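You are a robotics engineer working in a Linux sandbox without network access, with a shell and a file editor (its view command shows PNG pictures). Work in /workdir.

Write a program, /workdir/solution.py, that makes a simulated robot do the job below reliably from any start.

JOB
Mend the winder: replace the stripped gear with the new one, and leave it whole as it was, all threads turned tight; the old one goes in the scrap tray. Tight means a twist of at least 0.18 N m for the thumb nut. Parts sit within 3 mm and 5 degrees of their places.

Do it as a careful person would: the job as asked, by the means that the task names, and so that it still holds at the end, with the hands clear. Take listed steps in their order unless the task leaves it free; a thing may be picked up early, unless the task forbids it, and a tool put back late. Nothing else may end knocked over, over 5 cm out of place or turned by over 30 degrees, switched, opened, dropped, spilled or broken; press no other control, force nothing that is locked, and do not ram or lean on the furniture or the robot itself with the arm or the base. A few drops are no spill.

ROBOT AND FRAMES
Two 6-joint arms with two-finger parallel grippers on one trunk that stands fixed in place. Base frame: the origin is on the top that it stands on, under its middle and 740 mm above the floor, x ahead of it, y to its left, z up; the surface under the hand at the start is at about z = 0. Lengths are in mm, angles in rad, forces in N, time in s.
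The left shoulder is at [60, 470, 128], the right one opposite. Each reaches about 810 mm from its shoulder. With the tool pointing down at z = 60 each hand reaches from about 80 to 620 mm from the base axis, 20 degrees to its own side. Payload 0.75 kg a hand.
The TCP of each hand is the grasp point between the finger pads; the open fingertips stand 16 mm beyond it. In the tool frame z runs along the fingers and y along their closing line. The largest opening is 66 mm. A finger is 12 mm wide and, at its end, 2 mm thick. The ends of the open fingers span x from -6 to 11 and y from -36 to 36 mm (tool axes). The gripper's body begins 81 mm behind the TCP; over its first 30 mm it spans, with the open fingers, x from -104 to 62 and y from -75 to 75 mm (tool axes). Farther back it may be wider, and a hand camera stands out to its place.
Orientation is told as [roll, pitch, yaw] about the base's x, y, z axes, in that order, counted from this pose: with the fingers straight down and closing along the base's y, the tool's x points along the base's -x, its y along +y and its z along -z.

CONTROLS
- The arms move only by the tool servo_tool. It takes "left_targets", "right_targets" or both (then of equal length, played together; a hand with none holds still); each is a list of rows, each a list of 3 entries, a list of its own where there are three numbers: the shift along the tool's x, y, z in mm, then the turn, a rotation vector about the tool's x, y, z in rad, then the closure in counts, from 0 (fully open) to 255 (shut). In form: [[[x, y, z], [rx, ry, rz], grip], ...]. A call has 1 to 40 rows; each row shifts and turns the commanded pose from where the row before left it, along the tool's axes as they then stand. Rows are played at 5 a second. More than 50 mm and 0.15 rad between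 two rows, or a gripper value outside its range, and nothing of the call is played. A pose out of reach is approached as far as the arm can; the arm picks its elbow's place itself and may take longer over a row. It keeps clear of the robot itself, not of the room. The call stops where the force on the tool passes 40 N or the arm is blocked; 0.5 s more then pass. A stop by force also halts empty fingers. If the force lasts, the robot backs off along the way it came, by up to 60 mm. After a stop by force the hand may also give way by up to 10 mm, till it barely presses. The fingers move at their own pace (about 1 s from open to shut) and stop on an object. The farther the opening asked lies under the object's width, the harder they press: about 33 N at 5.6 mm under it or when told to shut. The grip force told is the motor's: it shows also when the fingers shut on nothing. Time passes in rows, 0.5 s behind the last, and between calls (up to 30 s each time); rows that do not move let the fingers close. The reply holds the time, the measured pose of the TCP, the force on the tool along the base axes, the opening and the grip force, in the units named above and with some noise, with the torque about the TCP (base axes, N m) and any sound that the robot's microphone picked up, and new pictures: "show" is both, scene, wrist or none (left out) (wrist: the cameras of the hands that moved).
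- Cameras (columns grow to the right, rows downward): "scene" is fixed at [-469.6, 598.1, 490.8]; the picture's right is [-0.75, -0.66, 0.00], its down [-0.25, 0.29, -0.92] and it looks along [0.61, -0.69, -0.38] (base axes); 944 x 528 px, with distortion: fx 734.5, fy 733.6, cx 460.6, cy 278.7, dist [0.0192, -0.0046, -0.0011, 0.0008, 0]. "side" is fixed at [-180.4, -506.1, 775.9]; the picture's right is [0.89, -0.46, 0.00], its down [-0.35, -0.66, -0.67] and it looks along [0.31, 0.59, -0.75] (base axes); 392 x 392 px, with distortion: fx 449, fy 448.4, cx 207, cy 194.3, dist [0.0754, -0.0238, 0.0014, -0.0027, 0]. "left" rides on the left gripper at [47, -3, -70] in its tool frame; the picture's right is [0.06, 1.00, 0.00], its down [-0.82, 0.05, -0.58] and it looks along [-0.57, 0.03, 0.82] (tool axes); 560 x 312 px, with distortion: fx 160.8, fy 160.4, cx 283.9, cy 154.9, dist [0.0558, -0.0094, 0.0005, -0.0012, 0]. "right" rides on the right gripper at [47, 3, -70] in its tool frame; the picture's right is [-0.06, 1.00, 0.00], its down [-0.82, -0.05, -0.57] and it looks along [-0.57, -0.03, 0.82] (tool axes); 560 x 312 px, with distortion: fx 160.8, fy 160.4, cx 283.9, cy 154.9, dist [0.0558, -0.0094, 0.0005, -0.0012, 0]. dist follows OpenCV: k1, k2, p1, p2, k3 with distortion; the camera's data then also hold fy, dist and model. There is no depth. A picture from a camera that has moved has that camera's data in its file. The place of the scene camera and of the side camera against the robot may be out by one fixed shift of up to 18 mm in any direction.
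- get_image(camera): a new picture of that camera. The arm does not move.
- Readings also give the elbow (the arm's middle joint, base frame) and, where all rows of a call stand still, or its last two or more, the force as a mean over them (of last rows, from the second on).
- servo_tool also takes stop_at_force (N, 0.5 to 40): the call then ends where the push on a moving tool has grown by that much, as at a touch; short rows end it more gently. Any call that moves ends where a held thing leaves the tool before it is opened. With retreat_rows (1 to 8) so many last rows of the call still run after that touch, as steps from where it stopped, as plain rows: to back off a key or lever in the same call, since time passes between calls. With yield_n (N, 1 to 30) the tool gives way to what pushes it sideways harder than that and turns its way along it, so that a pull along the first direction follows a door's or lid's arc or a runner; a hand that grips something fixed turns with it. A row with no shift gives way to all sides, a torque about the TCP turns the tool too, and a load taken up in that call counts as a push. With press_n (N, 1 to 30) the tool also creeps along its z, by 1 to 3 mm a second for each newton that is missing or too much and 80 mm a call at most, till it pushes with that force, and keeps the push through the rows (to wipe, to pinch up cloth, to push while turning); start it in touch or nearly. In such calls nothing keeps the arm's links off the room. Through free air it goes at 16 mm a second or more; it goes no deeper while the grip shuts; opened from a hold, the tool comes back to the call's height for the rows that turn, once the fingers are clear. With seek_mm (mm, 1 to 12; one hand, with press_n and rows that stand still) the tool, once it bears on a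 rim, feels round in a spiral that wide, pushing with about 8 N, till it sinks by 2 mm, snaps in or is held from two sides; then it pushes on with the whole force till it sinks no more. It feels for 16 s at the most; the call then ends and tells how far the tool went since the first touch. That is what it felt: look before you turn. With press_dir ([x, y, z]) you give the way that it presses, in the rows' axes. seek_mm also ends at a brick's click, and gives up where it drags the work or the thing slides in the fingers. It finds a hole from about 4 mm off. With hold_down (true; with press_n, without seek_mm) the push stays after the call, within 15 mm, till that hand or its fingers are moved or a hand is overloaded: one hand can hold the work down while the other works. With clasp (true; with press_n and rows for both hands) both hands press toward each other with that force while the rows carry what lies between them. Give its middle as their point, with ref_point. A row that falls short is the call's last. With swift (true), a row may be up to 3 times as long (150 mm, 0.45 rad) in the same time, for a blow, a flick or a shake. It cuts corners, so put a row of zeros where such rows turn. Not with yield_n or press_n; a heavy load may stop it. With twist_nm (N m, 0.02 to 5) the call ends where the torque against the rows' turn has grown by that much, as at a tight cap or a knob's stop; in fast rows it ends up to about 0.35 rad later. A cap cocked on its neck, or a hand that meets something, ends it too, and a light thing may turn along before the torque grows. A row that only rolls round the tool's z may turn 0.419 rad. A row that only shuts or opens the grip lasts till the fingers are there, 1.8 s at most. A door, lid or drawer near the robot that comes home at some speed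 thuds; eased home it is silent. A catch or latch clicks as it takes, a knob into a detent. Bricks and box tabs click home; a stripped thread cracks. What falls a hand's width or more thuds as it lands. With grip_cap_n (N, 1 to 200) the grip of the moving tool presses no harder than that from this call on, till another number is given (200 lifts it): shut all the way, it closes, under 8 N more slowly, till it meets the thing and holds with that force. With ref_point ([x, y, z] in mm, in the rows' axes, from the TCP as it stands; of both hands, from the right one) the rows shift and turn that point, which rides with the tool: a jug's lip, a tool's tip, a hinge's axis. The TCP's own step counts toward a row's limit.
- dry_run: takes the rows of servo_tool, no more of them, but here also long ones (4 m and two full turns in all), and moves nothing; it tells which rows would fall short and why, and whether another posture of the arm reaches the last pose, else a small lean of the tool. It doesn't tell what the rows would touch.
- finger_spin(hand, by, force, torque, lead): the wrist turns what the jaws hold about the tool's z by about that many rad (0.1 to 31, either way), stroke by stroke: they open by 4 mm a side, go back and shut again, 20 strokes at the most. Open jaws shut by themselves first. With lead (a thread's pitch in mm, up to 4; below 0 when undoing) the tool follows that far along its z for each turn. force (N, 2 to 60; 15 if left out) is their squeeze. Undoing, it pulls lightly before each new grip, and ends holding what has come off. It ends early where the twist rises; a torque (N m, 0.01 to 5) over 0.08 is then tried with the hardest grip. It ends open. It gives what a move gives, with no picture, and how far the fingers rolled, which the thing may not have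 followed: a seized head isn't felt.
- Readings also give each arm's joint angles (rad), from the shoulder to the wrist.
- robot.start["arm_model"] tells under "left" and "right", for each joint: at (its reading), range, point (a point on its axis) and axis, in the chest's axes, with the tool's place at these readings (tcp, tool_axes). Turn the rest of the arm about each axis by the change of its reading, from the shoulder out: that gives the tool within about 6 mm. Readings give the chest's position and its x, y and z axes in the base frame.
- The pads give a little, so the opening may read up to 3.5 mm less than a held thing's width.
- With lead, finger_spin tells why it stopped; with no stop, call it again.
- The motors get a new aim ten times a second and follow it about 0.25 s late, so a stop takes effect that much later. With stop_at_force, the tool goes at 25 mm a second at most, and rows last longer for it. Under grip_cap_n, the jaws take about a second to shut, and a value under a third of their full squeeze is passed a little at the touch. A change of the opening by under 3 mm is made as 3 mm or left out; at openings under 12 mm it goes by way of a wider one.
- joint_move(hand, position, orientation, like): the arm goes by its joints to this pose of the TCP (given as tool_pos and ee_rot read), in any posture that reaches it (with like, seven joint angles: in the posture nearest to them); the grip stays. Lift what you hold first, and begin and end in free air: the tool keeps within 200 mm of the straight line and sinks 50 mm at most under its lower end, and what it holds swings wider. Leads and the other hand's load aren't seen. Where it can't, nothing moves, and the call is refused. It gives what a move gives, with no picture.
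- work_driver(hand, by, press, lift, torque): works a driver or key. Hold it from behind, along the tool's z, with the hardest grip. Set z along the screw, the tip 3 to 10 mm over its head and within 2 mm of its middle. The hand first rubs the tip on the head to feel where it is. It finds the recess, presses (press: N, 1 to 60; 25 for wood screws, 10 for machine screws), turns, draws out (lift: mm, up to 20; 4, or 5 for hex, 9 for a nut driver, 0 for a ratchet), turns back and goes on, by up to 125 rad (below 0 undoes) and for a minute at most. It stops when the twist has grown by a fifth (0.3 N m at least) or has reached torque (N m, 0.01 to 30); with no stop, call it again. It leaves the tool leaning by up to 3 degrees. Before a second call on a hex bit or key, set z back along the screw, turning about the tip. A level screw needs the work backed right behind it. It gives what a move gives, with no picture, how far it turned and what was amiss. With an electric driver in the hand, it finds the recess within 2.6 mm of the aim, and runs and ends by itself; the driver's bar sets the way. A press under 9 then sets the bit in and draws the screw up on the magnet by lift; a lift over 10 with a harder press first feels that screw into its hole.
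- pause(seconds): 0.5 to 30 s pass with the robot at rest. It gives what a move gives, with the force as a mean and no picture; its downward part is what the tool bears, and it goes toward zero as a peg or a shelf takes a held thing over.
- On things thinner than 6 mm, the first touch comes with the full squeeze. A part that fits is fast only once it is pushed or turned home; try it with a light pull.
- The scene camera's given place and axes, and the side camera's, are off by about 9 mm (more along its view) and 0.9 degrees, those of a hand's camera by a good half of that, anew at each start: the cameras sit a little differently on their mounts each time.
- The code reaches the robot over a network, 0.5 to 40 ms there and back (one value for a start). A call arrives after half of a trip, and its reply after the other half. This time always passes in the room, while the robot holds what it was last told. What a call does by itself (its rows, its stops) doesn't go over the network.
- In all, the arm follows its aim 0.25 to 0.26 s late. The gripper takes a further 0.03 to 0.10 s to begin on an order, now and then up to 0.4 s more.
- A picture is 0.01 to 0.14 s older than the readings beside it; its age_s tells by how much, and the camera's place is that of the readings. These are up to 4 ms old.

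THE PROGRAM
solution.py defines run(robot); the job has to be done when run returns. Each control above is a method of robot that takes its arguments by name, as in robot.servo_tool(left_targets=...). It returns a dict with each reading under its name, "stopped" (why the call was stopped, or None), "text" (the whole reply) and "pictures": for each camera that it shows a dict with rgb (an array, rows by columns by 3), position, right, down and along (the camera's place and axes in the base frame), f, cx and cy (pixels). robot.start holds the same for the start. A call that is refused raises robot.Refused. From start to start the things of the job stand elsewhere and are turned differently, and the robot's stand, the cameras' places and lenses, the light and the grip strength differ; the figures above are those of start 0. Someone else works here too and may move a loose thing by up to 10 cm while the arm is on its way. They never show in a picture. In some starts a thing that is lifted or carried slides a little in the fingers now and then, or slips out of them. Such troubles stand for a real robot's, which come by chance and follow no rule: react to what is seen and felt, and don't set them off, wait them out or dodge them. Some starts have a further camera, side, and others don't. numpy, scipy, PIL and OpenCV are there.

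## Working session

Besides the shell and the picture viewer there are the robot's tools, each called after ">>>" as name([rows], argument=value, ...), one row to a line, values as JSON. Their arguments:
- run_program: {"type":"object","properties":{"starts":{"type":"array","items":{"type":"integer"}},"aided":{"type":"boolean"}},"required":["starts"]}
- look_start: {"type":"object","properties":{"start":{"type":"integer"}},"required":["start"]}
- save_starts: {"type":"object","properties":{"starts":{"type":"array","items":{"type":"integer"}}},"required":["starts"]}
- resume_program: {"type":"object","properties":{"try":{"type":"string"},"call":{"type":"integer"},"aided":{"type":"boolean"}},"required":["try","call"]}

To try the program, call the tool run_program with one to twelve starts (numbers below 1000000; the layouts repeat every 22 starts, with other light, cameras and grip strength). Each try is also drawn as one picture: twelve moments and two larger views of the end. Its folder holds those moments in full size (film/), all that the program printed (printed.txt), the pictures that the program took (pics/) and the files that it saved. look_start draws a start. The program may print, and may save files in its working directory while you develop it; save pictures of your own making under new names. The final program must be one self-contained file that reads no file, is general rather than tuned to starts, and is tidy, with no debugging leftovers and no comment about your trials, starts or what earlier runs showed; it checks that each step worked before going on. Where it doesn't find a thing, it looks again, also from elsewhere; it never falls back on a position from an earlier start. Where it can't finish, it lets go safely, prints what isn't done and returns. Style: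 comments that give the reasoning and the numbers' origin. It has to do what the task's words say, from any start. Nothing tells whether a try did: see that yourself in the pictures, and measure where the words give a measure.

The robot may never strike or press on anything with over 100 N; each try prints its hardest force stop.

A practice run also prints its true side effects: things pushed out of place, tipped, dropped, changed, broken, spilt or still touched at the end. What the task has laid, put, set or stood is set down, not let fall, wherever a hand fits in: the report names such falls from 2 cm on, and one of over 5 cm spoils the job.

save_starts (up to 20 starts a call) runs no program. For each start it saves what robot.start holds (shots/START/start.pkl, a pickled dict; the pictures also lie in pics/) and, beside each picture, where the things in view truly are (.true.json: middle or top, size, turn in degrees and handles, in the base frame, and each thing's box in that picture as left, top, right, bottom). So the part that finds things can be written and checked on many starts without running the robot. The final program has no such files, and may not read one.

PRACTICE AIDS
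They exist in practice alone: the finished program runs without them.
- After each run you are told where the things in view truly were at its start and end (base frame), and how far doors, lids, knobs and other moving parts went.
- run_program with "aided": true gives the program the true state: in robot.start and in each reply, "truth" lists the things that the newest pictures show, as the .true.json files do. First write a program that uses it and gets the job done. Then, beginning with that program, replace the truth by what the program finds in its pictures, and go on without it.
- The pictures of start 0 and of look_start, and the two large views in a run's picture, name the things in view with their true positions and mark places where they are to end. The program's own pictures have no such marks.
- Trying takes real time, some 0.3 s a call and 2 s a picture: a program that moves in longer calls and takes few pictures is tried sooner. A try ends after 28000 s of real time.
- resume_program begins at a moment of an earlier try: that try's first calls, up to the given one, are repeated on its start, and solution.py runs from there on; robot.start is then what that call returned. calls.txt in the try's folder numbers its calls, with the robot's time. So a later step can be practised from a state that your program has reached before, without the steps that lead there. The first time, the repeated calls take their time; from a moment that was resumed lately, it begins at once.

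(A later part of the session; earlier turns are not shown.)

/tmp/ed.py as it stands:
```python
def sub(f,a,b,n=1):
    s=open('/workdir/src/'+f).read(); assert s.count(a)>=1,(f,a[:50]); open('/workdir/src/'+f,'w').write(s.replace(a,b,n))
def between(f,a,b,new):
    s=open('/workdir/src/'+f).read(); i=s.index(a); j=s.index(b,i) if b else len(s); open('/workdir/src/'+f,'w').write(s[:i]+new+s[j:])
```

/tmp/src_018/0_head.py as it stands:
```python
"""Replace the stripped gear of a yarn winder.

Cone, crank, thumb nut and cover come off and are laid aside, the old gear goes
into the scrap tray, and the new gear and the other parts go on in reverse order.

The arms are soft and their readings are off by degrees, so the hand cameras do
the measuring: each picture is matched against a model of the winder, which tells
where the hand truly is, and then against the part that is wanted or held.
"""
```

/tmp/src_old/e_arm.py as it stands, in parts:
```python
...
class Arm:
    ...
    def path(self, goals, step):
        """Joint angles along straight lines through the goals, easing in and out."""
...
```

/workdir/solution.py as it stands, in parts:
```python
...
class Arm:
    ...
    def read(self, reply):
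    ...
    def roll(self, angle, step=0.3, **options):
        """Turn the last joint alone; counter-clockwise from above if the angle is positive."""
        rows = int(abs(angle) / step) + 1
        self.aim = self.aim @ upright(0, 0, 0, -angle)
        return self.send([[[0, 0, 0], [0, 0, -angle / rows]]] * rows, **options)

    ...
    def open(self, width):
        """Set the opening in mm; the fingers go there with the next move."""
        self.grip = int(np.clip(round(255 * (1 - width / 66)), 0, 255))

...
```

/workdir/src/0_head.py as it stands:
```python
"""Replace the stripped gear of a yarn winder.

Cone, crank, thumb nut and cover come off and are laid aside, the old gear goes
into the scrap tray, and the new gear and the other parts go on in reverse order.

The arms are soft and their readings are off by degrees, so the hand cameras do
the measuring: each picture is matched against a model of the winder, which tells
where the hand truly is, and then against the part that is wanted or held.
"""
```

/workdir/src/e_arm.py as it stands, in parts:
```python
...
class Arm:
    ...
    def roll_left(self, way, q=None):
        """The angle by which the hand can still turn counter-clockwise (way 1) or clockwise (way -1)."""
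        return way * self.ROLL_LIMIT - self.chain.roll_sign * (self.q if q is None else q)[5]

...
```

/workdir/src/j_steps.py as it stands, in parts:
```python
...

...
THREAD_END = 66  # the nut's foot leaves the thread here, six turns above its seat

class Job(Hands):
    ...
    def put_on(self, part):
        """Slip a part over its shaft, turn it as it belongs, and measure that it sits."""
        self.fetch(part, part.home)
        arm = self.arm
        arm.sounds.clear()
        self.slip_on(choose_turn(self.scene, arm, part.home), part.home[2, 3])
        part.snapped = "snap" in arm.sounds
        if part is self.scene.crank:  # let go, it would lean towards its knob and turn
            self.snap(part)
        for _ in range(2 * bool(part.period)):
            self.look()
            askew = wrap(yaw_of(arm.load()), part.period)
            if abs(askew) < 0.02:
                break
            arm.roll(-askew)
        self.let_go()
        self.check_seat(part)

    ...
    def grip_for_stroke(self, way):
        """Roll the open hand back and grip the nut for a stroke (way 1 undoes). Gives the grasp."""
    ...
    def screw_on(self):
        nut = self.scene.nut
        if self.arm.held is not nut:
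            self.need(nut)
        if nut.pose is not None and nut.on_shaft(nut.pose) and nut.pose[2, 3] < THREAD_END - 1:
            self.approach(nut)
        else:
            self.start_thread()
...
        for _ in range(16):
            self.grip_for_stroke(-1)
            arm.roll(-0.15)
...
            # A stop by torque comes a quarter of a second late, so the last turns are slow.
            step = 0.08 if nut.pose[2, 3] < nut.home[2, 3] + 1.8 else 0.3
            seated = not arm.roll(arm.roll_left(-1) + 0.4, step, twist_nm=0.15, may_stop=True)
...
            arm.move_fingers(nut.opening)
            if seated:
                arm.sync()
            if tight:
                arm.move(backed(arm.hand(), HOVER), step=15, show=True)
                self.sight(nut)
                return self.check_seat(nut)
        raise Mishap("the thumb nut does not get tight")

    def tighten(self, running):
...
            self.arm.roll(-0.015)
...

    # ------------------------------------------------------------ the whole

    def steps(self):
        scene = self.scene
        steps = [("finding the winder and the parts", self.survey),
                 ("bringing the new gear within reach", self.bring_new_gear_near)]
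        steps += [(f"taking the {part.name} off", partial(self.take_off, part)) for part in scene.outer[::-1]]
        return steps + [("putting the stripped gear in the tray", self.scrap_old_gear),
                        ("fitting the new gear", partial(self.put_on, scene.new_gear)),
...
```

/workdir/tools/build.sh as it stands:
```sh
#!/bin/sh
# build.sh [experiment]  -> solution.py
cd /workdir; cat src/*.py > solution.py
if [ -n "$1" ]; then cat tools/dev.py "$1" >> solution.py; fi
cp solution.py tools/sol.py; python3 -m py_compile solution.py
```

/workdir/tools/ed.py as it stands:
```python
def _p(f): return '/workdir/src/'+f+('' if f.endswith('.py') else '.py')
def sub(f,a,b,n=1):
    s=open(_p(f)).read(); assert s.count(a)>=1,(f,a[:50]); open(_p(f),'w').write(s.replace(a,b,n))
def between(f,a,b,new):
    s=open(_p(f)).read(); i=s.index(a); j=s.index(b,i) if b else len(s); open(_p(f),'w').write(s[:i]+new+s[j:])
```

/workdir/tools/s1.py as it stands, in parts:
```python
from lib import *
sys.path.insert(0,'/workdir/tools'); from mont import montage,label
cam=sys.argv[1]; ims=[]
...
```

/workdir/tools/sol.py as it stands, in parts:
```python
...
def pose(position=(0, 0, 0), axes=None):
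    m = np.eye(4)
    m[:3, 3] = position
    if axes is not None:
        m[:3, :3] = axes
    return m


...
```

>>> resume_program(try="029_start69", call=267, aided=true)

```text
start 69: the program ran to its end; ended at 582 s after 70 calls; force stops 0; side effects: winder nut is still touched; picture: runs/035_start69/film.png
truly, at the start (base frame, mm): drive gear middle [235.0, 160.0, 47.0], turned -90.0 degrees; cone gear middle [235.0, 55.0, 44.0], turned -90.0 degrees; new gear middle [130.0, -173.0, 11.0], turned 71.0 degrees; gear cover middle [235.0, 115.0, 37.0], turned -90.0 degrees; thumb nut middle [235.0, 100.0, 65.0], turned -90.0 degrees; crank middle [235.0, 181.0, 88.0], turned -90.0 degrees; yarn cone middle [235.0, 55.0, 99.0], turned -90.0 degrees; winder scrap top [230.0, 390.0, 4.0], turned -90.0 degrees; leaflet middle [422.0, 244.0, 133.0], turned -88.0 degrees; scrap tray middle [230.0, 390.0, 11.0], turned -90.0 degrees; yarn cake middle [565.0, -405.0, 30.0], turned -180.0 degrees; yarn cake middle [600.0, -510.0, 30.0], turned -180.0 degrees
truly, at the end (base frame, mm): drive gear middle [235.0, 160.0, 47.0], turned -90.0 degrees; cone gear middle [235.0, 55.0, 44.0], turned -90.0 degrees; gear cover middle [235.0, 114.0, 37.0], turned -90.0 degrees; thumb nut middle [235.0, 100.0, 65.0], turned 89.0 degrees; crank middle [206.0, 275.0, 20.0], turned 0.0 degrees; yarn cone middle [128.0, -73.0, 41.0], turned -90.0 degrees; stripped gear middle [231.0, 388.0, 15.0], turned -160.0 degrees; winder scrap top [230.0, 390.0, 4.0], turned -90.0 degrees; leaflet middle [422.0, 244.0, 133.0], turned -88.0 degrees; scrap tray middle [230.0, 390.0, 11.0], turned -90.0 degrees; yarn cake middle [565.0, -405.0, 30.0], turned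 -180.0 degrees; yarn cake middle [600.0, -510.0, 30.0], turned -180.0 degrees
tighten 0.29/0.857/94.0 0.35/0.845/94.0 0.34/0.826/94.0 0.37/0.817/93.0 0.39/0.799/93.0 0.41/0.785/93.0 0.43/0.770/92.0 0.51/0.763/92.0 0.43/0.737/92.0 0.45/0.733/92.0 0.44/0.712/92.0 0.41/0.700/92.0 0.46/0.689/91.0 0.44/0.667/91.0 0.46/0.653/91.0 0.44/0.639/91.0 0.50/0.628/91.0 0.41/0.606/91.0 0.39/0.590/91.0 0.41/0.576/91.0 0.41/0.559/91.0 0.17/0.524/91.0 0.18/0.517/91.0 0.19/0.504/91.0 0.17/0.483/91.0 0.17/0.466/91.0 0.22/0.461/91.0 0.31/0.447/91.0 0.27/0.431/91.0 0.27/0.424/91.0 0.25/0.403/91.0 0.31/0.391/91.0 0.27/0.372/91.0 0.35/0.367/91.0 0.30/0.346/91.0 0.37/0.335/91.0 0.41/0.318/91.0 0.38/0.304/91.0 0.47/0.290/91.0 0.47/0.276/90.0 0.46/0.264/90.0 0.46/0.250/90.0 0.45/0.237/90.0 0.49/0.225/90.0 0.50/0.204/90.0 0.45/0.188/90.0 0.27/0.166/90.0 0.39/0.155/90.0 0.49/0.140/90.0 0.50/0.129/90.0 0.07/0.091/90.0 0.08/0.079/90.0 0.09/0.061/90.0 0.09/0.047/90.0 0.08/0.031/90.0 0.15/0.021/90.0 0.10/0.002/90.0 0.16/-0.010/90.0 0.16/-0.026/90.0 0.22/-0.038/90.0 0.21/-0.051/90.0 0.25/-0.065/90.0 0.29/-0.079/90.0 0.32/-0.091/90.0 0.33/-0.101/90.0 0.41/-0.115/90.0 0.43/-0.134/90.0 0.26/-0.152/90.0 0.33/-0.162/90.0 0.36/-0.175/89.0
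```

```bash
cd /workdir/tools; cat > /tmp/ed1.py <<'E'
import sys; sys.path.insert(0,'/workdir/tools')
from ed import *
sub('j_steps','''TIGHT = 0.27  # N m beyond what free turning takes: 0.18 is asked for, the rest covers the noise
''','''# Twists in N m beyond what free turning takes. 0.18 is asked for and a reading scatters by 0.03,
# so TIGHT is the least that counts. FIRM is the aim; not far above it the pads slip on the nut.
TIGHT, FIRM = 0.28, 0.34
''')
sub('j_steps','''        arm = self.arm
        for _ in range(16):
            self.grip_for_stroke(-1)
            arm.roll(-0.15)
            running = arm.torque[2]
''','''        arm, running = self.arm, []
        for _ in range(16):
            self.grip_for_stroke(-1)
            arm.roll(-0.15)
            if arm.torque[2] < 0.15:  # more than the wrist's friction means that the nut is seated already
                running.append(arm.torque[2])
''')
sub('j_steps','tight = seated and self.tighten(running)','tight = seated and self.tighten(np.mean(running or [0.1]))')
between('j_steps','''    def tighten(self, running):''','''    # ------------------------------------------------------------ the whole''','''    def tighten(self, running):
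        """Turn on in steps of about a degree until the twist is firm. Tells whether it was at least tight."""
        twists, most = [0], 0
        while most < FIRM and len(twists) <= 20:
            self.arm.roll(-0.015)
            twists.append(self.arm.torque[2] - running)
            most = max(most, np.mean(twists[-2:]))
        return most > TIGHT

''')
for f in ('c_parts','d_vision','e_arm'):
    p='/workdir/src/%s.py'%f; s=open(p).read().rstrip('\n')+'\n\n\n'; open(p,'w').write(s)
p='/workdir/src/0_head.py'
E
python3 /tmp/ed1.py; cd ..; sed -n '/def screw_on/,/the whole/p' src/j_steps.py; tools/build.sh; grep -c "" solution.py; grep -n -B2 "^# -----" solution.py | grep -v -E "^--$" | head -40; tools/build.sh /tmp/e0.py
```

```text
    def screw_on(self):
        nut = self.scene.nut
        if self.arm.held is not nut:
            self.need(nut)
        if nut.pose is not None and nut.on_shaft(nut.pose) and nut.pose[2, 3] < THREAD_END - 1:
            self.approach(nut)
        else:
            self.start_thread()
        arm, running = self.arm, []
        for _ in range(16):
            self.grip_for_stroke(-1)
            arm.roll(-0.15)
            if arm.torque[2] < 0.15:  # more than the wrist's friction means that the nut is seated already
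                running.append(arm.torque[2])
            # A stop by torque comes a quarter of a second late, so the last turns are slow.
            step = 0.08 if nut.pose[2, 3] < nut.home[2, 3] + 1.8 else 0.3
            seated = not arm.roll(arm.roll_left(-1) + 0.4, step, twist_nm=0.15, may_stop=True)
            tight = seated and self.tighten(np.mean(running or [0.1]))
            arm.move_fingers(nut.opening)
            if seated:
                arm.sync()
            if tight:
                arm.move(backed(arm.hand(), HOVER), step=15, show=True)
                self.sight(nut)
                return self.check_seat(nut)
        raise Mishap("the thumb nut does not get tight")

    def tighten(self, running):
        """Turn on in steps of about a degree until the twist is firm. Tells whether it was at least tight."""
        twists, most = [0], 0
        while most < FIRM and len(twists) <= 20:
            self.arm.roll(-0.015)
            twists.append(self.arm.torque[2] - running)
            most = max(most, np.mean(twists[-2:]))
        return most > TIGHT

    # ------------------------------------------------------------ the whole
2170
15-from scipy.spatial.transform import Rotation
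16-
17:# ---------------------------------------------------------------- poses
111-
112-
113:# ---------------------------------------------------------------- solids
310-
311-
312:# ---------------------------------------------------------------- the things
550-
551-
552:# ---------------------------------------------------------------- pictures
736-
737-
738:# ---------------------------------------------------------------- arms
1104-
1105-
1106:# ---------------------------------------------------------------- finding things
1229-
1230-
1231:# ---------------------------------------------------------------- what is known, and what is seen
1397-
1398-
1399:# ---------------------------------------------------------------- planning
1553-
1554-
1555:# ---------------------------------------------------------------- looking and handling
1875-
1876-
1877:# ---------------------------------------------------------------- the job
```

```bash
cd /workdir/tools; cat > /tmp/ed1.py <<'E'
import sys; sys.path.insert(0,'/workdir/tools')
from ed import *
between('j_steps','''            if arm.torque[2] < 0.15:''','''            tight = seated and''','''            low = nut.pose[2, 3] < nut.home[2, 3] + 1.8
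            seated = low and arm.torque[2] > 0.2  # the wrist's friction alone is under 0.1 N m
            if not seated:
                running.append(arm.torque[2])
                # A stop by torque comes a quarter of a second late, so the last turns are slow.
                seated = not arm.roll(arm.roll_left(-1) + 0.4, 0.08 if low else 0.3, twist_nm=0.15, may_stop=True)
''')
E
python3 /tmp/ed1.py; cd ..; tools/build.sh /tmp/e0.py; awk 'length>120' src/*.py; sed -n '/arm, running = self.arm/,/does not get tight/p' src/j_steps.py
```

```text
        arm, running = self.arm, []
        for _ in range(16):
            self.grip_for_stroke(-1)
            arm.roll(-0.15)
            low = nut.pose[2, 3] < nut.home[2, 3] + 1.8
            seated = low and arm.torque[2] > 0.2  # the wrist's friction alone is under 0.1 N m
            if not seated:
                running.append(arm.torque[2])
                # A stop by torque comes a quarter of a second late, so the last turns are slow.
                seated = not arm.roll(arm.roll_left(-1) + 0.4, 0.08 if low else 0.3, twist_nm=0.15, may_stop=True)
            tight = seated and self.tighten(np.mean(running or [0.1]))
            arm.move_fingers(nut.opening)
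            if seated:
                arm.sync()
            if tight:
                arm.move(backed(arm.hand(), HOVER), step=15, show=True)
                self.sight(nut)
                return self.check_seat(nut)
        raise Mishap("the thumb nut does not get tight")
```

>>> run_program(starts=[87,88,89,90,91,92,93,94,95,96,97,98], aided=true)

```text
start 87: the program ran to its end; ended at 631 s after 356 calls; force stops 0; side effects: none; picture: runs/036_start87/film.png
truly, at the start (base frame, mm): drive gear middle [235.0, 160.0, 47.0], turned -90.0 degrees; new gear middle [96.0, 66.0, 11.0], turned -100.0 degrees; gear cover middle [235.0, 115.0, 37.0], turned -90.0 degrees; thumb nut middle [235.0, 100.0, 65.0], turned -90.0 degrees; crank middle [235.0, 181.0, 88.0], turned -90.0 degrees; yarn cone middle [235.0, 55.0, 99.0], turned -90.0 degrees; winder scrap top [230.0, 390.0, 4.0], turned -90.0 degrees; scrap tray middle [230.0, 390.0, 11.0], turned -90.0 degrees; leaflet middle [461.0, 153.0, 133.0], turned -100.0 degrees; yarn cake middle [565.0, -405.0, 30.0], turned -180.0 degrees; yarn cake middle [600.0, -510.0, 30.0], turned -180.0 degrees
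truly, at the end (base frame, mm): drive gear middle [235.0, 160.0, 47.0], turned -90.0 degrees; new gear middle [235.0, 100.0, 29.0], turned -18.0 degrees; gear cover middle [235.0, 114.0, 37.0], turned -90.0 degrees; thumb nut middle [235.0, 100.0, 65.0], turned -34.0 degrees; crank middle [235.0, 181.0, 88.0], turned -90.0 degrees; yarn cone middle [235.0, 55.0, 99.0], turned -91.0 degrees; stripped gear middle [231.0, 390.0, 15.0], turned -144.0 degrees; winder scrap top [230.0, 390.0, 4.0], turned -90.0 degrees; scrap tray middle [230.0, 390.0, 11.0], turned -90.0 degrees; yarn cake middle [565.0, -405.0, 30.0], turned -180.0 degrees; leaflet middle [461.0, 153.0, 133.0], turned -100.0 degrees; yarn cake middle [600.0, -510.0, 30.0], turned -180.0 degrees
[356] The winder is mended.

start 88: the program ran to its end; ended at 622 s after 360 calls; force stops 0; side effects: none; picture: runs/036_start88/film.png
truly, at the start (base frame, mm): drive gear middle [135.0, 60.0, 47.0], turned -90.0 degrees; cone gear middle [135.0, -45.0, 44.0], turned -90.0 degrees; new gear middle [46.0, -242.0, 11.0], turned 80.0 degrees; gear cover middle [135.0, 15.0, 37.0], turned -90.0 degrees; thumb nut middle [135.0, 0.0, 65.0], turned -90.0 degrees; crank middle [135.0, 81.0, 88.0], turned -90.0 degrees; yarn cone middle [135.0, -45.0, 99.0], turned -90.0 degrees; winder scrap top [130.0, 290.0, 4.0], turned -90.0 degrees; leaflet middle [391.0, 130.0, 133.0], turned -86.0 degrees; scrap tray middle [130.0, 290.0, 11.0], turned -90.0 degrees; yarn cake middle [500.0, -400.0, 30.0], turned 180.0 degrees
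truly, at the end (base frame, mm): drive gear middle [135.0, 60.0, 47.0], turned -90.0 degrees; cone gear middle [135.0, -45.0, 44.0], turned -90.0 degrees; new gear middle [135.0, 0.0, 29.0], turned 162.0 degrees; gear cover middle [135.0, 14.0, 37.0], turned -90.0 degrees; thumb nut middle [135.0, 0.0, 65.0], turned -73.0 degrees; crank middle [135.0, 81.0, 88.0], turned -90.0 degrees; yarn cone middle [135.0, -45.0, 99.0], turned -89.0 degrees; stripped gear middle [128.0, 292.0, 15.0], turned -17.0 degrees; winder scrap top [130.0, 290.0, 4.0], turned -90.0 degrees; yarn cake middle [465.0, -505.0, 30.0], turned 180.0 degrees; yarn cake middle [500.0, -400.0, 30.0], turned 180.0 degrees; yarn cake middle [500.0, -610.0, 30.0], turned 180.0 degrees; scrap tray middle [130.0, 290.0, 11.0], turned -90.0 degrees; leaflet middle [391.0, 130.0, 133.0], turned -86.0 degrees
[360] The winder is mended.

start 89: the program ran to its end; ended at 592 s after 334 calls; force stops 0; side effects: none; picture: runs/036_start89/film.png
truly, at the start (base frame, mm): drive gear middle [285.0, 160.0, 47.0], turned -90.0 degrees; cone gear middle [285.0, 55.0, 44.0], turned -90.0 degrees; new gear middle [131.0, -38.0, 11.0], turned 25.0 degrees; gear cover middle [285.0, 115.0, 37.0], turned -90.0 degrees; thumb nut middle [285.0, 100.0, 65.0], turned -90.0 degrees; crank middle [285.0, 181.0, 88.0], turned -90.0 degrees; yarn cone middle [285.0, 55.0, 99.0], turned -90.0 degrees; winder scrap top [280.0, 390.0, 4.0], turned -90.0 degrees; scrap tray middle [280.0, 390.0, 11.0], turned -90.0 degrees; leaflet middle [546.0, 288.0, 133.0], turned -95.0 degrees; yarn cake middle [615.0, -405.0, 30.0], turned -180.0 degrees
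truly, at the end (base frame, mm): drive gear middle [285.0, 160.0, 47.0], turned -90.0 degrees; cone gear middle [285.0, 55.0, 44.0], turned -90.0 degrees; new gear middle [285.0, 100.0, 29.0], turned 91.0 degrees; gear cover middle [285.0, 114.0, 37.0], turned -90.0 degrees; thumb nut middle [285.0, 100.0, 65.0], turned -47.0 degrees; crank middle [285.0, 181.0, 88.0], turned -90.0 degrees; yarn cone middle [285.0, 55.0, 99.0], turned -90.0 degrees; stripped gear middle [285.0, 392.0, 15.0], turned -161.0 degrees; winder scrap top [280.0, 390.0, 4.0], turned -90.0 degrees; scrap tray middle [280.0, 390.0, 11.0], turned -90.0 degrees; leaflet middle [546.0, 288.0, 133.0], turned -95.0 degrees; yarn cake middle [615.0, -405.0, 30.0], turned -180.0 degrees
[334] The winder is mended.

start 90: the program ran to its end; ended at 575 s after 305 calls; force stops 0; side effects: none; picture: runs/036_start90/film.png
truly, at the start (base frame, mm): drive gear middle [285.0, 160.0, 47.0], turned -90.0 degrees; cone gear middle [285.0, 55.0, 44.0], turned -90.0 degrees; new gear middle [101.0, 73.0, 11.0], turned 139.0 degrees; gear cover middle [285.0, 115.0, 37.0], turned -90.0 degrees; thumb nut middle [285.0, 100.0, 65.0], turned -90.0 degrees; crank middle [285.0, 181.0, 88.0], turned -90.0 degrees; yarn cone middle [285.0, 55.0, 99.0], turned -90.0 degrees; winder scrap top [280.0, 390.0, 4.0], turned -90.0 degrees; scrap tray middle [280.0, 390.0, 11.0], turned -90.0 degrees; leaflet middle [555.0, 255.0, 133.0], turned -80.0 degrees; yarn cake middle [615.0, -405.0, 30.0], turned -180.0 degrees
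truly, at the end (base frame, mm): drive gear middle [285.0, 160.0, 47.0], turned -91.0 degrees; cone gear middle [285.0, 55.0, 44.0], turned -90.0 degrees; new gear middle [285.0, 100.0, 29.0], turned -143.0 degrees; gear cover middle [284.0, 116.0, 37.0], turned -90.0 degrees; thumb nut middle [285.0, 100.0, 65.0], turned -60.0 degrees; crank middle [285.0, 181.0, 88.0], turned -90.0 degrees; yarn cone middle [285.0, 55.0, 99.0], turned -90.0 degrees; stripped gear middle [281.0, 389.0, 15.0], turned -162.0 degrees; winder scrap top [280.0, 390.0, 4.0], turned -90.0 degrees; scrap tray middle [280.0, 390.0, 11.0], turned -90.0 degrees; leaflet middle [555.0, 255.0, 133.0], turned -80.0 degrees; yarn cake middle [615.0, -405.0, 30.0], turned -180.0 degrees; yarn cake middle [650.0, -510.0, 30.0], turned -180.0 degrees
[305] The winder is mended.

start 91: the program ran to its end; ended at 614 s after 325 calls; force stops 0; side effects: none; picture: runs/036_start91/film.png
truly, at the start (base frame, mm): drive gear middle [235.0, 160.0, 47.0], turned -90.0 degrees; cone gear middle [235.0, 55.0, 44.0], turned -90.0 degrees; new gear middle [130.0, -173.0, 11.0], turned 71.0 degrees; gear cover middle [235.0, 115.0, 37.0], turned -90.0 degrees; thumb nut middle [235.0, 100.0, 65.0], turned -90.0 degrees; crank middle [235.0, 181.0, 88.0], turned -90.0 degrees; yarn cone middle [235.0, 55.0, 99.0], turned -90.0 degrees; winder scrap top [230.0, 390.0, 4.0], turned -90.0 degrees; leaflet middle [422.0, 244.0, 133.0], turned -88.0 degrees; scrap tray middle [230.0, 390.0, 11.0], turned -90.0 degrees; yarn cake middle [565.0, -405.0, 30.0], turned -180.0 degrees; yarn cake middle [600.0, -510.0, 30.0], turned -180.0 degrees
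truly, at the end (base frame, mm): drive gear middle [235.0, 160.0, 47.0], turned -90.0 degrees; cone gear middle [235.0, 55.0, 44.0], turned -90.0 degrees; new gear middle [235.0, 100.0, 29.0], turned 143.0 degrees; gear cover middle [234.0, 114.0, 37.0], turned -90.0 degrees; thumb nut middle [235.0, 100.0, 65.0], turned 124.0 degrees; crank middle [235.0, 181.0, 88.0], turned -90.0 degrees; yarn cone middle [235.0, 55.0, 99.0], turned -90.0 degrees; stripped gear middle [232.0, 390.0, 15.0], turned -162.0 degrees; winder scrap top [230.0, 390.0, 4.0], turned -90.0 degrees; scrap tray middle [230.0, 390.0, 11.0], turned -90.0 degrees; leaflet middle [422.0, 244.0, 133.0], turned -88.0 degrees; yarn cake middle [565.0, -405.0, 30.0], turned -180.0 degrees; yarn cake middle [600.0, -510.0, 30.0], turned -180.0 degrees
[325] The winder is mended.

start 92: the program ran to its end; ended at 647 s after 321 calls; force stops 0; side effects: none; picture: runs/036_start92/film.png
truly, at the start (base frame, mm): drive gear middle [235.0, 260.0, 47.0], turned -90.0 degrees; cone gear middle [235.0, 155.0, 44.0], turned -90.0 degrees; new gear middle [287.0, -78.0, 11.0], turned -42.0 degrees; gear cover middle [235.0, 215.0, 37.0], turned -90.0 degrees; thumb nut middle [235.0, 200.0, 65.0], turned -90.0 degrees; crank middle [235.0, 281.0, 88.0], turned -90.0 degrees; yarn cone middle [235.0, 155.0, 99.0], turned -90.0 degrees; winder scrap top [230.0, 490.0, 4.0], turned -90.0 degrees; leaflet middle [449.0, 177.0, 133.0], turned -94.0 degrees; scrap tray middle [230.0, 490.0, 11.0], turned -90.0 degrees; yarn cake middle [600.0, -410.0, 30.0], turned -180.0 degrees; yarn cake middle [565.0, -305.0, 30.0], turned -180.0 degrees
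truly, at the end (base frame, mm): drive gear middle [235.0, 260.0, 47.0], turned -89.0 degrees; cone gear middle [235.0, 155.0, 44.0], turned -90.0 degrees; new gear middle [235.0, 200.0, 29.0], turned 37.0 degrees; gear cover middle [235.0, 215.0, 37.0], turned -91.0 degrees; thumb nut middle [235.0, 200.0, 65.0], turned -8.0 degrees; crank middle [235.0, 282.0, 88.0], turned -90.0 degrees; yarn cone middle [235.0, 155.0, 99.0], turned -90.0 degrees; stripped gear middle [231.0, 494.0, 15.0], turned 180.0 degrees; winder scrap top [230.0, 490.0, 4.0], turned -90.0 degrees; scrap tray middle [230.0, 490.0, 11.0], turned -90.0 degrees; leaflet middle [449.0, 177.0, 133.0], turned -94.0 degrees
[321] The winder is mended.

start 93: the program ran to its end; ended at 616 s after 335 calls; force stops 0; side effects: none; picture: runs/036_start93/film.png
truly, at the start (base frame, mm): drive gear middle [235.0, 160.0, 47.0], turned -90.0 degrees; cone gear middle [235.0, 55.0, 44.0], turned -90.0 degrees; new gear middle [307.0, -101.0, 11.0], turned -74.0 degrees; gear cover middle [235.0, 115.0, 37.0], turned -90.0 degrees; thumb nut middle [235.0, 100.0, 65.0], turned -90.0 degrees; crank middle [235.0, 181.0, 88.0], turned -90.0 degrees; yarn cone middle [235.0, 55.0, 99.0], turned -90.0 degrees; winder scrap top [230.0, 390.0, 4.0], turned -90.0 degrees; scrap tray middle [230.0, 390.0, 11.0], turned -90.0 degrees; leaflet middle [535.0, 228.0, 133.0], turned -79.0 degrees; yarn cake middle [565.0, -405.0, 30.0], turned -180.0 degrees; yarn cake middle [600.0, -510.0, 30.0], turned -180.0 degrees
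truly, at the end (base frame, mm): drive gear middle [235.0, 160.0, 47.0], turned -90.0 degrees; cone gear middle [235.0, 55.0, 44.0], turned -90.0 degrees; new gear middle [235.0, 100.0, 29.0], turned 3.0 degrees; gear cover middle [236.0, 115.0, 37.0], turned -90.0 degrees; thumb nut middle [235.0, 100.0, 65.0], turned -66.0 degrees; crank middle [235.0, 181.0, 88.0], turned -90.0 degrees; yarn cone middle [235.0, 55.0, 99.0], turned -89.0 degrees; stripped gear middle [232.0, 391.0, 15.0], turned -145.0 degrees; winder scrap top [230.0, 390.0, 4.0], turned -90.0 degrees; scrap tray middle [230.0, 390.0, 11.0], turned -90.0 degrees; yarn cake middle [565.0, -405.0, 30.0], turned -180.0 degrees; leaflet middle [535.0, 228.0, 133.0], turned -79.0 degrees; yarn cake middle [600.0, -510.0, 30.0], turned -180.0 degrees; yarn cake middle [600.0, -300.0, 30.0], turned -180.0 degrees
[169] While fitting the cover: the cover is not where it was.
[335] The winder is mended.

start 94: the program ran to its end; ended at 584 s after 340 calls; force stops 0; side effects: none; picture: runs/036_start94/film.png
truly, at the start (base frame, mm): drive gear middle [235.0, 210.0, 47.0], turned -90.0 degrees; cone gear middle [235.0, 105.0, 44.0], turned -90.0 degrees; new gear middle [194.0, -73.0, 11.0], turned -177.0 degrees; gear cover middle [235.0, 165.0, 37.0], turned -90.0 degrees; thumb nut middle [235.0, 150.0, 65.0], turned -90.0 degrees; crank middle [235.0, 231.0, 88.0], turned -90.0 degrees; yarn cone middle [235.0, 105.0, 99.0], turned -90.0 degrees; winder scrap top [230.0, 440.0, 4.0], turned -90.0 degrees; scrap tray middle [230.0, 440.0, 11.0], turned -90.0 degrees; leaflet middle [531.0, 248.0, 133.0], turned -83.0 degrees; yarn cake middle [565.0, -355.0,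 30.0], turned -180.0 degrees; yarn cake middle [600.0, -460.0, 30.0], turned -180.0 degrees
truly, at the end (base frame, mm): drive gear middle [235.0, 210.0, 47.0], turned -89.0 degrees; cone gear middle [235.0, 105.0, 44.0], turned -91.0 degrees; new gear middle [235.0, 150.0, 29.0], turned -108.0 degrees; gear cover middle [236.0, 165.0, 37.0], turned -90.0 degrees; thumb nut middle [235.0, 150.0, 65.0], turned -59.0 degrees; crank middle [235.0, 231.0, 88.0], turned -89.0 degrees; yarn cone middle [235.0, 105.0, 99.0], turned -89.0 degrees; stripped gear middle [228.0, 442.0, 15.0], turned -143.0 degrees; winder scrap top [230.0, 440.0, 4.0], turned -90.0 degrees; scrap tray middle [230.0, 440.0, 11.0], turned -90.0 degrees; leaflet middle [531.0, 248.0, 133.0], turned -83.0 degrees; yarn cake middle [565.0, -355.0, 30.0], turned -180.0 degrees; yarn cake middle [600.0, -460.0, 30.0], turned -180.0 degrees
[340] The winder is mended.

start 95: the program ran to its end; ended at 596 s after 324 calls; force stops 0; side effects: none; picture: runs/036_start95/film.png
truly, at the start (base frame, mm): drive gear middle [285.0, 260.0, 47.0], turned -90.0 degrees; cone gear middle [285.0, 155.0, 44.0], turned -90.0 degrees; new gear middle [294.0, -12.0, 11.0], turned -66.0 degrees; gear cover middle [285.0, 215.0, 37.0], turned -90.0 degrees; thumb nut middle [285.0, 200.0, 65.0], turned -90.0 degrees; crank middle [285.0, 281.0, 88.0], turned -90.0 degrees; yarn cone middle [285.0, 155.0, 99.0], turned -90.0 degrees; winder scrap top [280.0, 490.0, 4.0], turned -90.0 degrees; scrap tray middle [280.0, 490.0, 11.0], turned -90.0 degrees; leaflet middle [573.0, 222.0, 133.0], turned -79.0 degrees
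truly, at the end (base frame, mm): drive gear middle [285.0, 260.0, 47.0], turned -90.0 degrees; cone gear middle [285.0, 155.0, 44.0], turned -90.0 degrees; new gear middle [285.0, 200.0, 29.0], turned -35.0 degrees; gear cover middle [286.0, 215.0, 37.0], turned -90.0 degrees; thumb nut middle [285.0, 200.0, 65.0], turned -61.0 degrees; crank middle [285.0, 281.0, 88.0], turned -89.0 degrees; yarn cone middle [285.0, 155.0, 99.0], turned -90.0 degrees; stripped gear middle [283.0, 489.0, 15.0], turned -162.0 degrees; winder scrap top [280.0, 490.0, 4.0], turned -90.0 degrees; scrap tray middle [280.0, 490.0, 11.0], turned -90.0 degrees; leaflet middle [573.0, 222.0, 133.0], turned -79.0 degrees; yarn cake middle [615.0, -305.0, 30.0], turned -180.0 degrees; yarn cake middle [650.0, -410.0, 30.0], turned -180.0 degrees
[324] The winder is mended.

start 96: the program ran to its end; ended at 624 s after 347 calls; force stops 0; side effects: none; picture: runs/036_start96/film.png
truly, at the start (base frame, mm): drive gear middle [285.0, 210.0, 47.0], turned -90.0 degrees; cone gear middle [285.0, 105.0, 44.0], turned -90.0 degrees; new gear middle [240.0, -125.0, 11.0], turned -7.0 degrees; gear cover middle [285.0, 165.0, 37.0], turned -90.0 degrees; thumb nut middle [285.0, 150.0, 65.0], turned -90.0 degrees; crank middle [285.0, 231.0, 88.0], turned -90.0 degrees; yarn cone middle [285.0, 105.0, 99.0], turned -90.0 degrees; winder scrap top [280.0, 440.0, 4.0], turned -90.0 degrees; leaflet middle [500.0, 300.0, 133.0], turned -80.0 degrees; scrap tray middle [280.0, 440.0, 11.0], turned -90.0 degrees; yarn cake middle [615.0, -355.0, 30.0], turned -180.0 degrees
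truly, at the end (base frame, mm): drive gear middle [285.0, 210.0, 47.0], turned -87.0 degrees; cone gear middle [285.0, 105.0, 44.0], turned -90.0 degrees; new gear middle [285.0, 150.0, 29.0], turned 72.0 degrees; gear cover middle [285.0, 164.0, 37.0], turned -90.0 degrees; thumb nut middle [285.0, 150.0, 65.0], turned -37.0 degrees; crank middle [285.0, 231.0, 88.0], turned -90.0 degrees; yarn cone middle [285.0, 105.0, 99.0], turned -90.0 degrees; stripped gear middle [278.0, 441.0, 15.0], turned -162.0 degrees; winder scrap top [280.0, 440.0, 4.0], turned -90.0 degrees; scrap tray middle [280.0, 440.0, 11.0], turned -90.0 degrees; leaflet middle [500.0, 300.0, 133.0], turned -80.0 degrees; yarn cake middle [615.0, -355.0, 30.0], turned -180.0 degrees
[347] The winder is mended.

start 97: the program ran to its end; ended at 604 s after 321 calls; force stops 0; side effects: none; picture: runs/036_start97/film.png
truly, at the start (base frame, mm): drive gear middle [285.0, 110.0, 47.0], turned -90.0 degrees; cone gear middle [285.0, 5.0, 44.0], turned -90.0 degrees; new gear middle [215.0, -167.0, 11.0], turned -138.0 degrees; gear cover middle [285.0, 65.0, 37.0], turned -90.0 degrees; thumb nut middle [285.0, 50.0, 65.0], turned -90.0 degrees; crank middle [285.0, 131.0, 88.0], turned -90.0 degrees; yarn cone middle [285.0, 5.0, 99.0], turned -90.0 degrees; winder scrap top [280.0, 340.0, 4.0], turned -90.0 degrees; leaflet middle [492.0, 286.0, 133.0], turned -92.0 degrees; scrap tray middle [280.0, 340.0, 11.0], turned -90.0 degrees
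truly, at the end (base frame, mm): drive gear middle [285.0, 110.0, 47.0], turned -87.0 degrees; cone gear middle [285.0, 5.0, 44.0], turned -90.0 degrees; new gear middle [285.0, 50.0, 29.0], turned -89.0 degrees; gear cover middle [285.0, 65.0, 37.0], turned -90.0 degrees; thumb nut middle [285.0, 50.0, 65.0], turned -49.0 degrees; crank middle [285.0, 131.0, 88.0], turned -90.0 degrees; yarn cone middle [285.0, 5.0, 99.0], turned -90.0 degrees; stripped gear middle [289.0, 339.0, 15.0], turned -161.0 degrees; winder scrap top [280.0, 340.0, 4.0], turned -90.0 degrees; scrap tray middle [280.0, 340.0, 11.0], turned -90.0 degrees; leaflet middle [492.0, 286.0, 133.0], turned -92.0 degrees; yarn cake middle [615.0, -455.0, 30.0], turned 180.0 degrees; yarn cake middle [650.0, -560.0, 30.0], turned 180.0 degrees
[321] The winder is mended.

start 98: the program ran to its end; ended at 566 s after 314 calls; force stops 0; side effects: none; picture: runs/036_start98/film.png
truly, at the start (base frame, mm): drive gear middle [235.0, 160.0, 47.0], turned -90.0 degrees; cone gear middle [235.0, 55.0, 44.0], turned -90.0 degrees; new gear middle [83.0, 199.0, 11.0], turned 103.0 degrees; gear cover middle [235.0, 115.0, 37.0], turned -90.0 degrees; thumb nut middle [235.0, 100.0, 65.0], turned -90.0 degrees; crank middle [235.0, 181.0, 88.0], turned -90.0 degrees; yarn cone middle [235.0, 55.0, 99.0], turned -90.0 degrees; winder scrap top [230.0, 390.0, 4.0], turned -90.0 degrees; scrap tray middle [230.0, 390.0, 11.0], turned -90.0 degrees; leaflet middle [417.0, 214.0, 133.0], turned -90.0 degrees; yarn cake middle [565.0, -405.0, 30.0], turned -180.0 degrees; yarn cake middle [600.0, -510.0, 30.0], turned -180.0 degrees
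truly, at the end (base frame, mm): drive gear middle [235.0, 160.0, 47.0], turned -90.0 degrees; cone gear middle [235.0, 55.0, 44.0], turned -92.0 degrees; new gear middle [235.0, 100.0, 29.0], turned -179.0 degrees; gear cover middle [235.0, 114.0, 37.0], turned -89.0 degrees; thumb nut middle [235.0, 100.0, 65.0], turned -69.0 degrees; crank middle [235.0, 181.0, 88.0], turned -90.0 degrees; yarn cone middle [235.0, 55.0, 99.0], turned -90.0 degrees; stripped gear middle [232.0, 389.0, 15.0], turned -145.0 degrees; winder scrap top [230.0, 390.0, 4.0], turned -90.0 degrees; scrap tray middle [230.0, 390.0, 11.0], turned -90.0 degrees; leaflet middle [417.0, 214.0, 133.0], turned -90.0 degrees; yarn cake middle [565.0, -405.0, 30.0], turned -180.0 degrees; yarn cake middle [600.0, -510.0, 30.0], turned -180.0 degrees
[314] The winder is mended.
```

```bash
cd /workdir; cat tools/build.sh; tools/build.sh; wc -l solution.py; head -60 solution.py; grep -n "truth\|open(\|import " solution.py; ls runs | tail -15
```

```text
#!/bin/sh
# build.sh [experiment]  -> solution.py
cd /workdir; cat src/*.py > solution.py
if [ -n "$1" ]; then cat tools/dev.py "$1" >> solution.py; fi
cp solution.py tools/sol.py; python3 -m py_compile solution.py
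2171 solution.py
"""Replace the stripped gear of a yarn winder.

Cone, crank, thumb nut and cover come off and are laid aside, the old gear goes
into the scrap tray, and the new gear and the other parts go on in reverse order.

The arms are soft and their readings are off by degrees, so the hand cameras do
the measuring: each picture is matched against a model of the winder, which tells
where the hand truly is, and then against the part that is wanted or held.
"""
import itertools
from functools import partial

import cv2
import numpy as np
from scipy.spatial.transform import Rotation

# ---------------------------------------------------------------- poses

DOWN = np.diag([-1.0, 1.0, -1.0])  # tool axes with the fingers straight down at yaw 0


def rotation(vector):
    return cv2.Rodrigues(np.array(vector, float))[0]


def rotvec(matrix):
    return Rotation.from_matrix(matrix).as_rotvec()


def pose(position=(0, 0, 0), axes=None):
    m = np.eye(4)
    m[:3, 3] = position
    if axes is not None:
        m[:3, :3] = axes
    return m


def inverse(m):
    return pose(-m[:3, :3].T @ m[:3, 3], m[:3, :3].T)


def apply(m, points):
    return np.asarray(points, float) @ m[:3, :3].T + m[:3, 3]


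def twist(x):
    """The pose for a shift x[:3] and a turn x[3:]."""
    return pose(x[:3], rotation(x[3:]))


def untwist(m):
    return np.r_[m[:3, 3], rotvec(m[:3, :3])]


def upright(x, y, z, yaw=0.0):
    return pose((x, y, z), rotation((0, 0, yaw)))


def hand_at(x, y, z, yaw=0.0):
    return upright(x, y, z, yaw) @ pose(axes=DOWN)
10:import itertools
11:from functools import partial
13:import cv2
14:import numpy as np
15:from scipy.spatial.transform import Rotation
1097:    def open(self, width):
1102:        self.open(width)
1705:        arm.open(part.opening)
1992:        arm.open(0)
2009:        arm.open(part.opening)
033_start69
034_start84
035_start69
036_start87
036_start88
036_start89
036_start90
036_start91
036_start92
036_start93
036_start94
036_start95
036_start96
036_start97
036_start98
```

```bash
cd /workdir; for d in runs/036_*; do echo $d; grep -E "PRINT" $d/trace.txt | tail -3 | cut -c1-160; done; W=220 grep -h "roll -0.0" runs/036_start87/trace.txt | cut -c1-220 | tail -12
```

```text
runs/036_start87
[356] PRINT The winder is mended.
runs/036_start88
[360] PRINT The winder is mended.
runs/036_start89
[334] PRINT The winder is mended.
runs/036_start90
[305] PRINT The winder is mended.
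runs/036_start91
[325] PRINT The winder is mended.
runs/036_start92
[321] PRINT The winder is mended.
runs/036_start93
[169] PRINT While fitting the cover: the cover is not where it was.
[335] PRINT The winder is mended.
runs/036_start94
[340] PRINT The winder is mended.
runs/036_start95
[324] PRINT The winder is mended.
runs/036_start96
[347] PRINT The winder is mended.
runs/036_start97
[321] PRINT The winder is mended.
runs/036_start98
[314] PRINT The winder is mended.
[270] roll -0.01 True hand [ 0.3  0.1 77.8] yaw -0.01 w 24.8 F [-2.4  6.3 -0.4] Tz 0.01
[271] roll -0.01 True hand [ 0.3  0.1 77.8] yaw -0.01 w 24.8 F [-2.5  5.6 -0.1] Tz 0.09
[272] roll -0.01 True hand [ 0.3  0.1 77.8] yaw -0.01 w 24.8 F [-3.4  5.  -0.1] Tz 0.32
[273] roll -0.01 True hand [ 0.3  0.1 77.8] yaw -0.02 w 24.8 F [-0.6  3.2 -1. ] Tz 0.29
[274] roll -0.01 True hand [ 0.3  0.  77.8] yaw -0.03 w 24.8 F [-0.4  2.8 -1.2] Tz 0.37
[275] roll -0.01 True hand [ 0.3 -0.  77.8] yaw -0.05 w 24.8 F [-1.3  3.4  0.5] Tz 0.42
```

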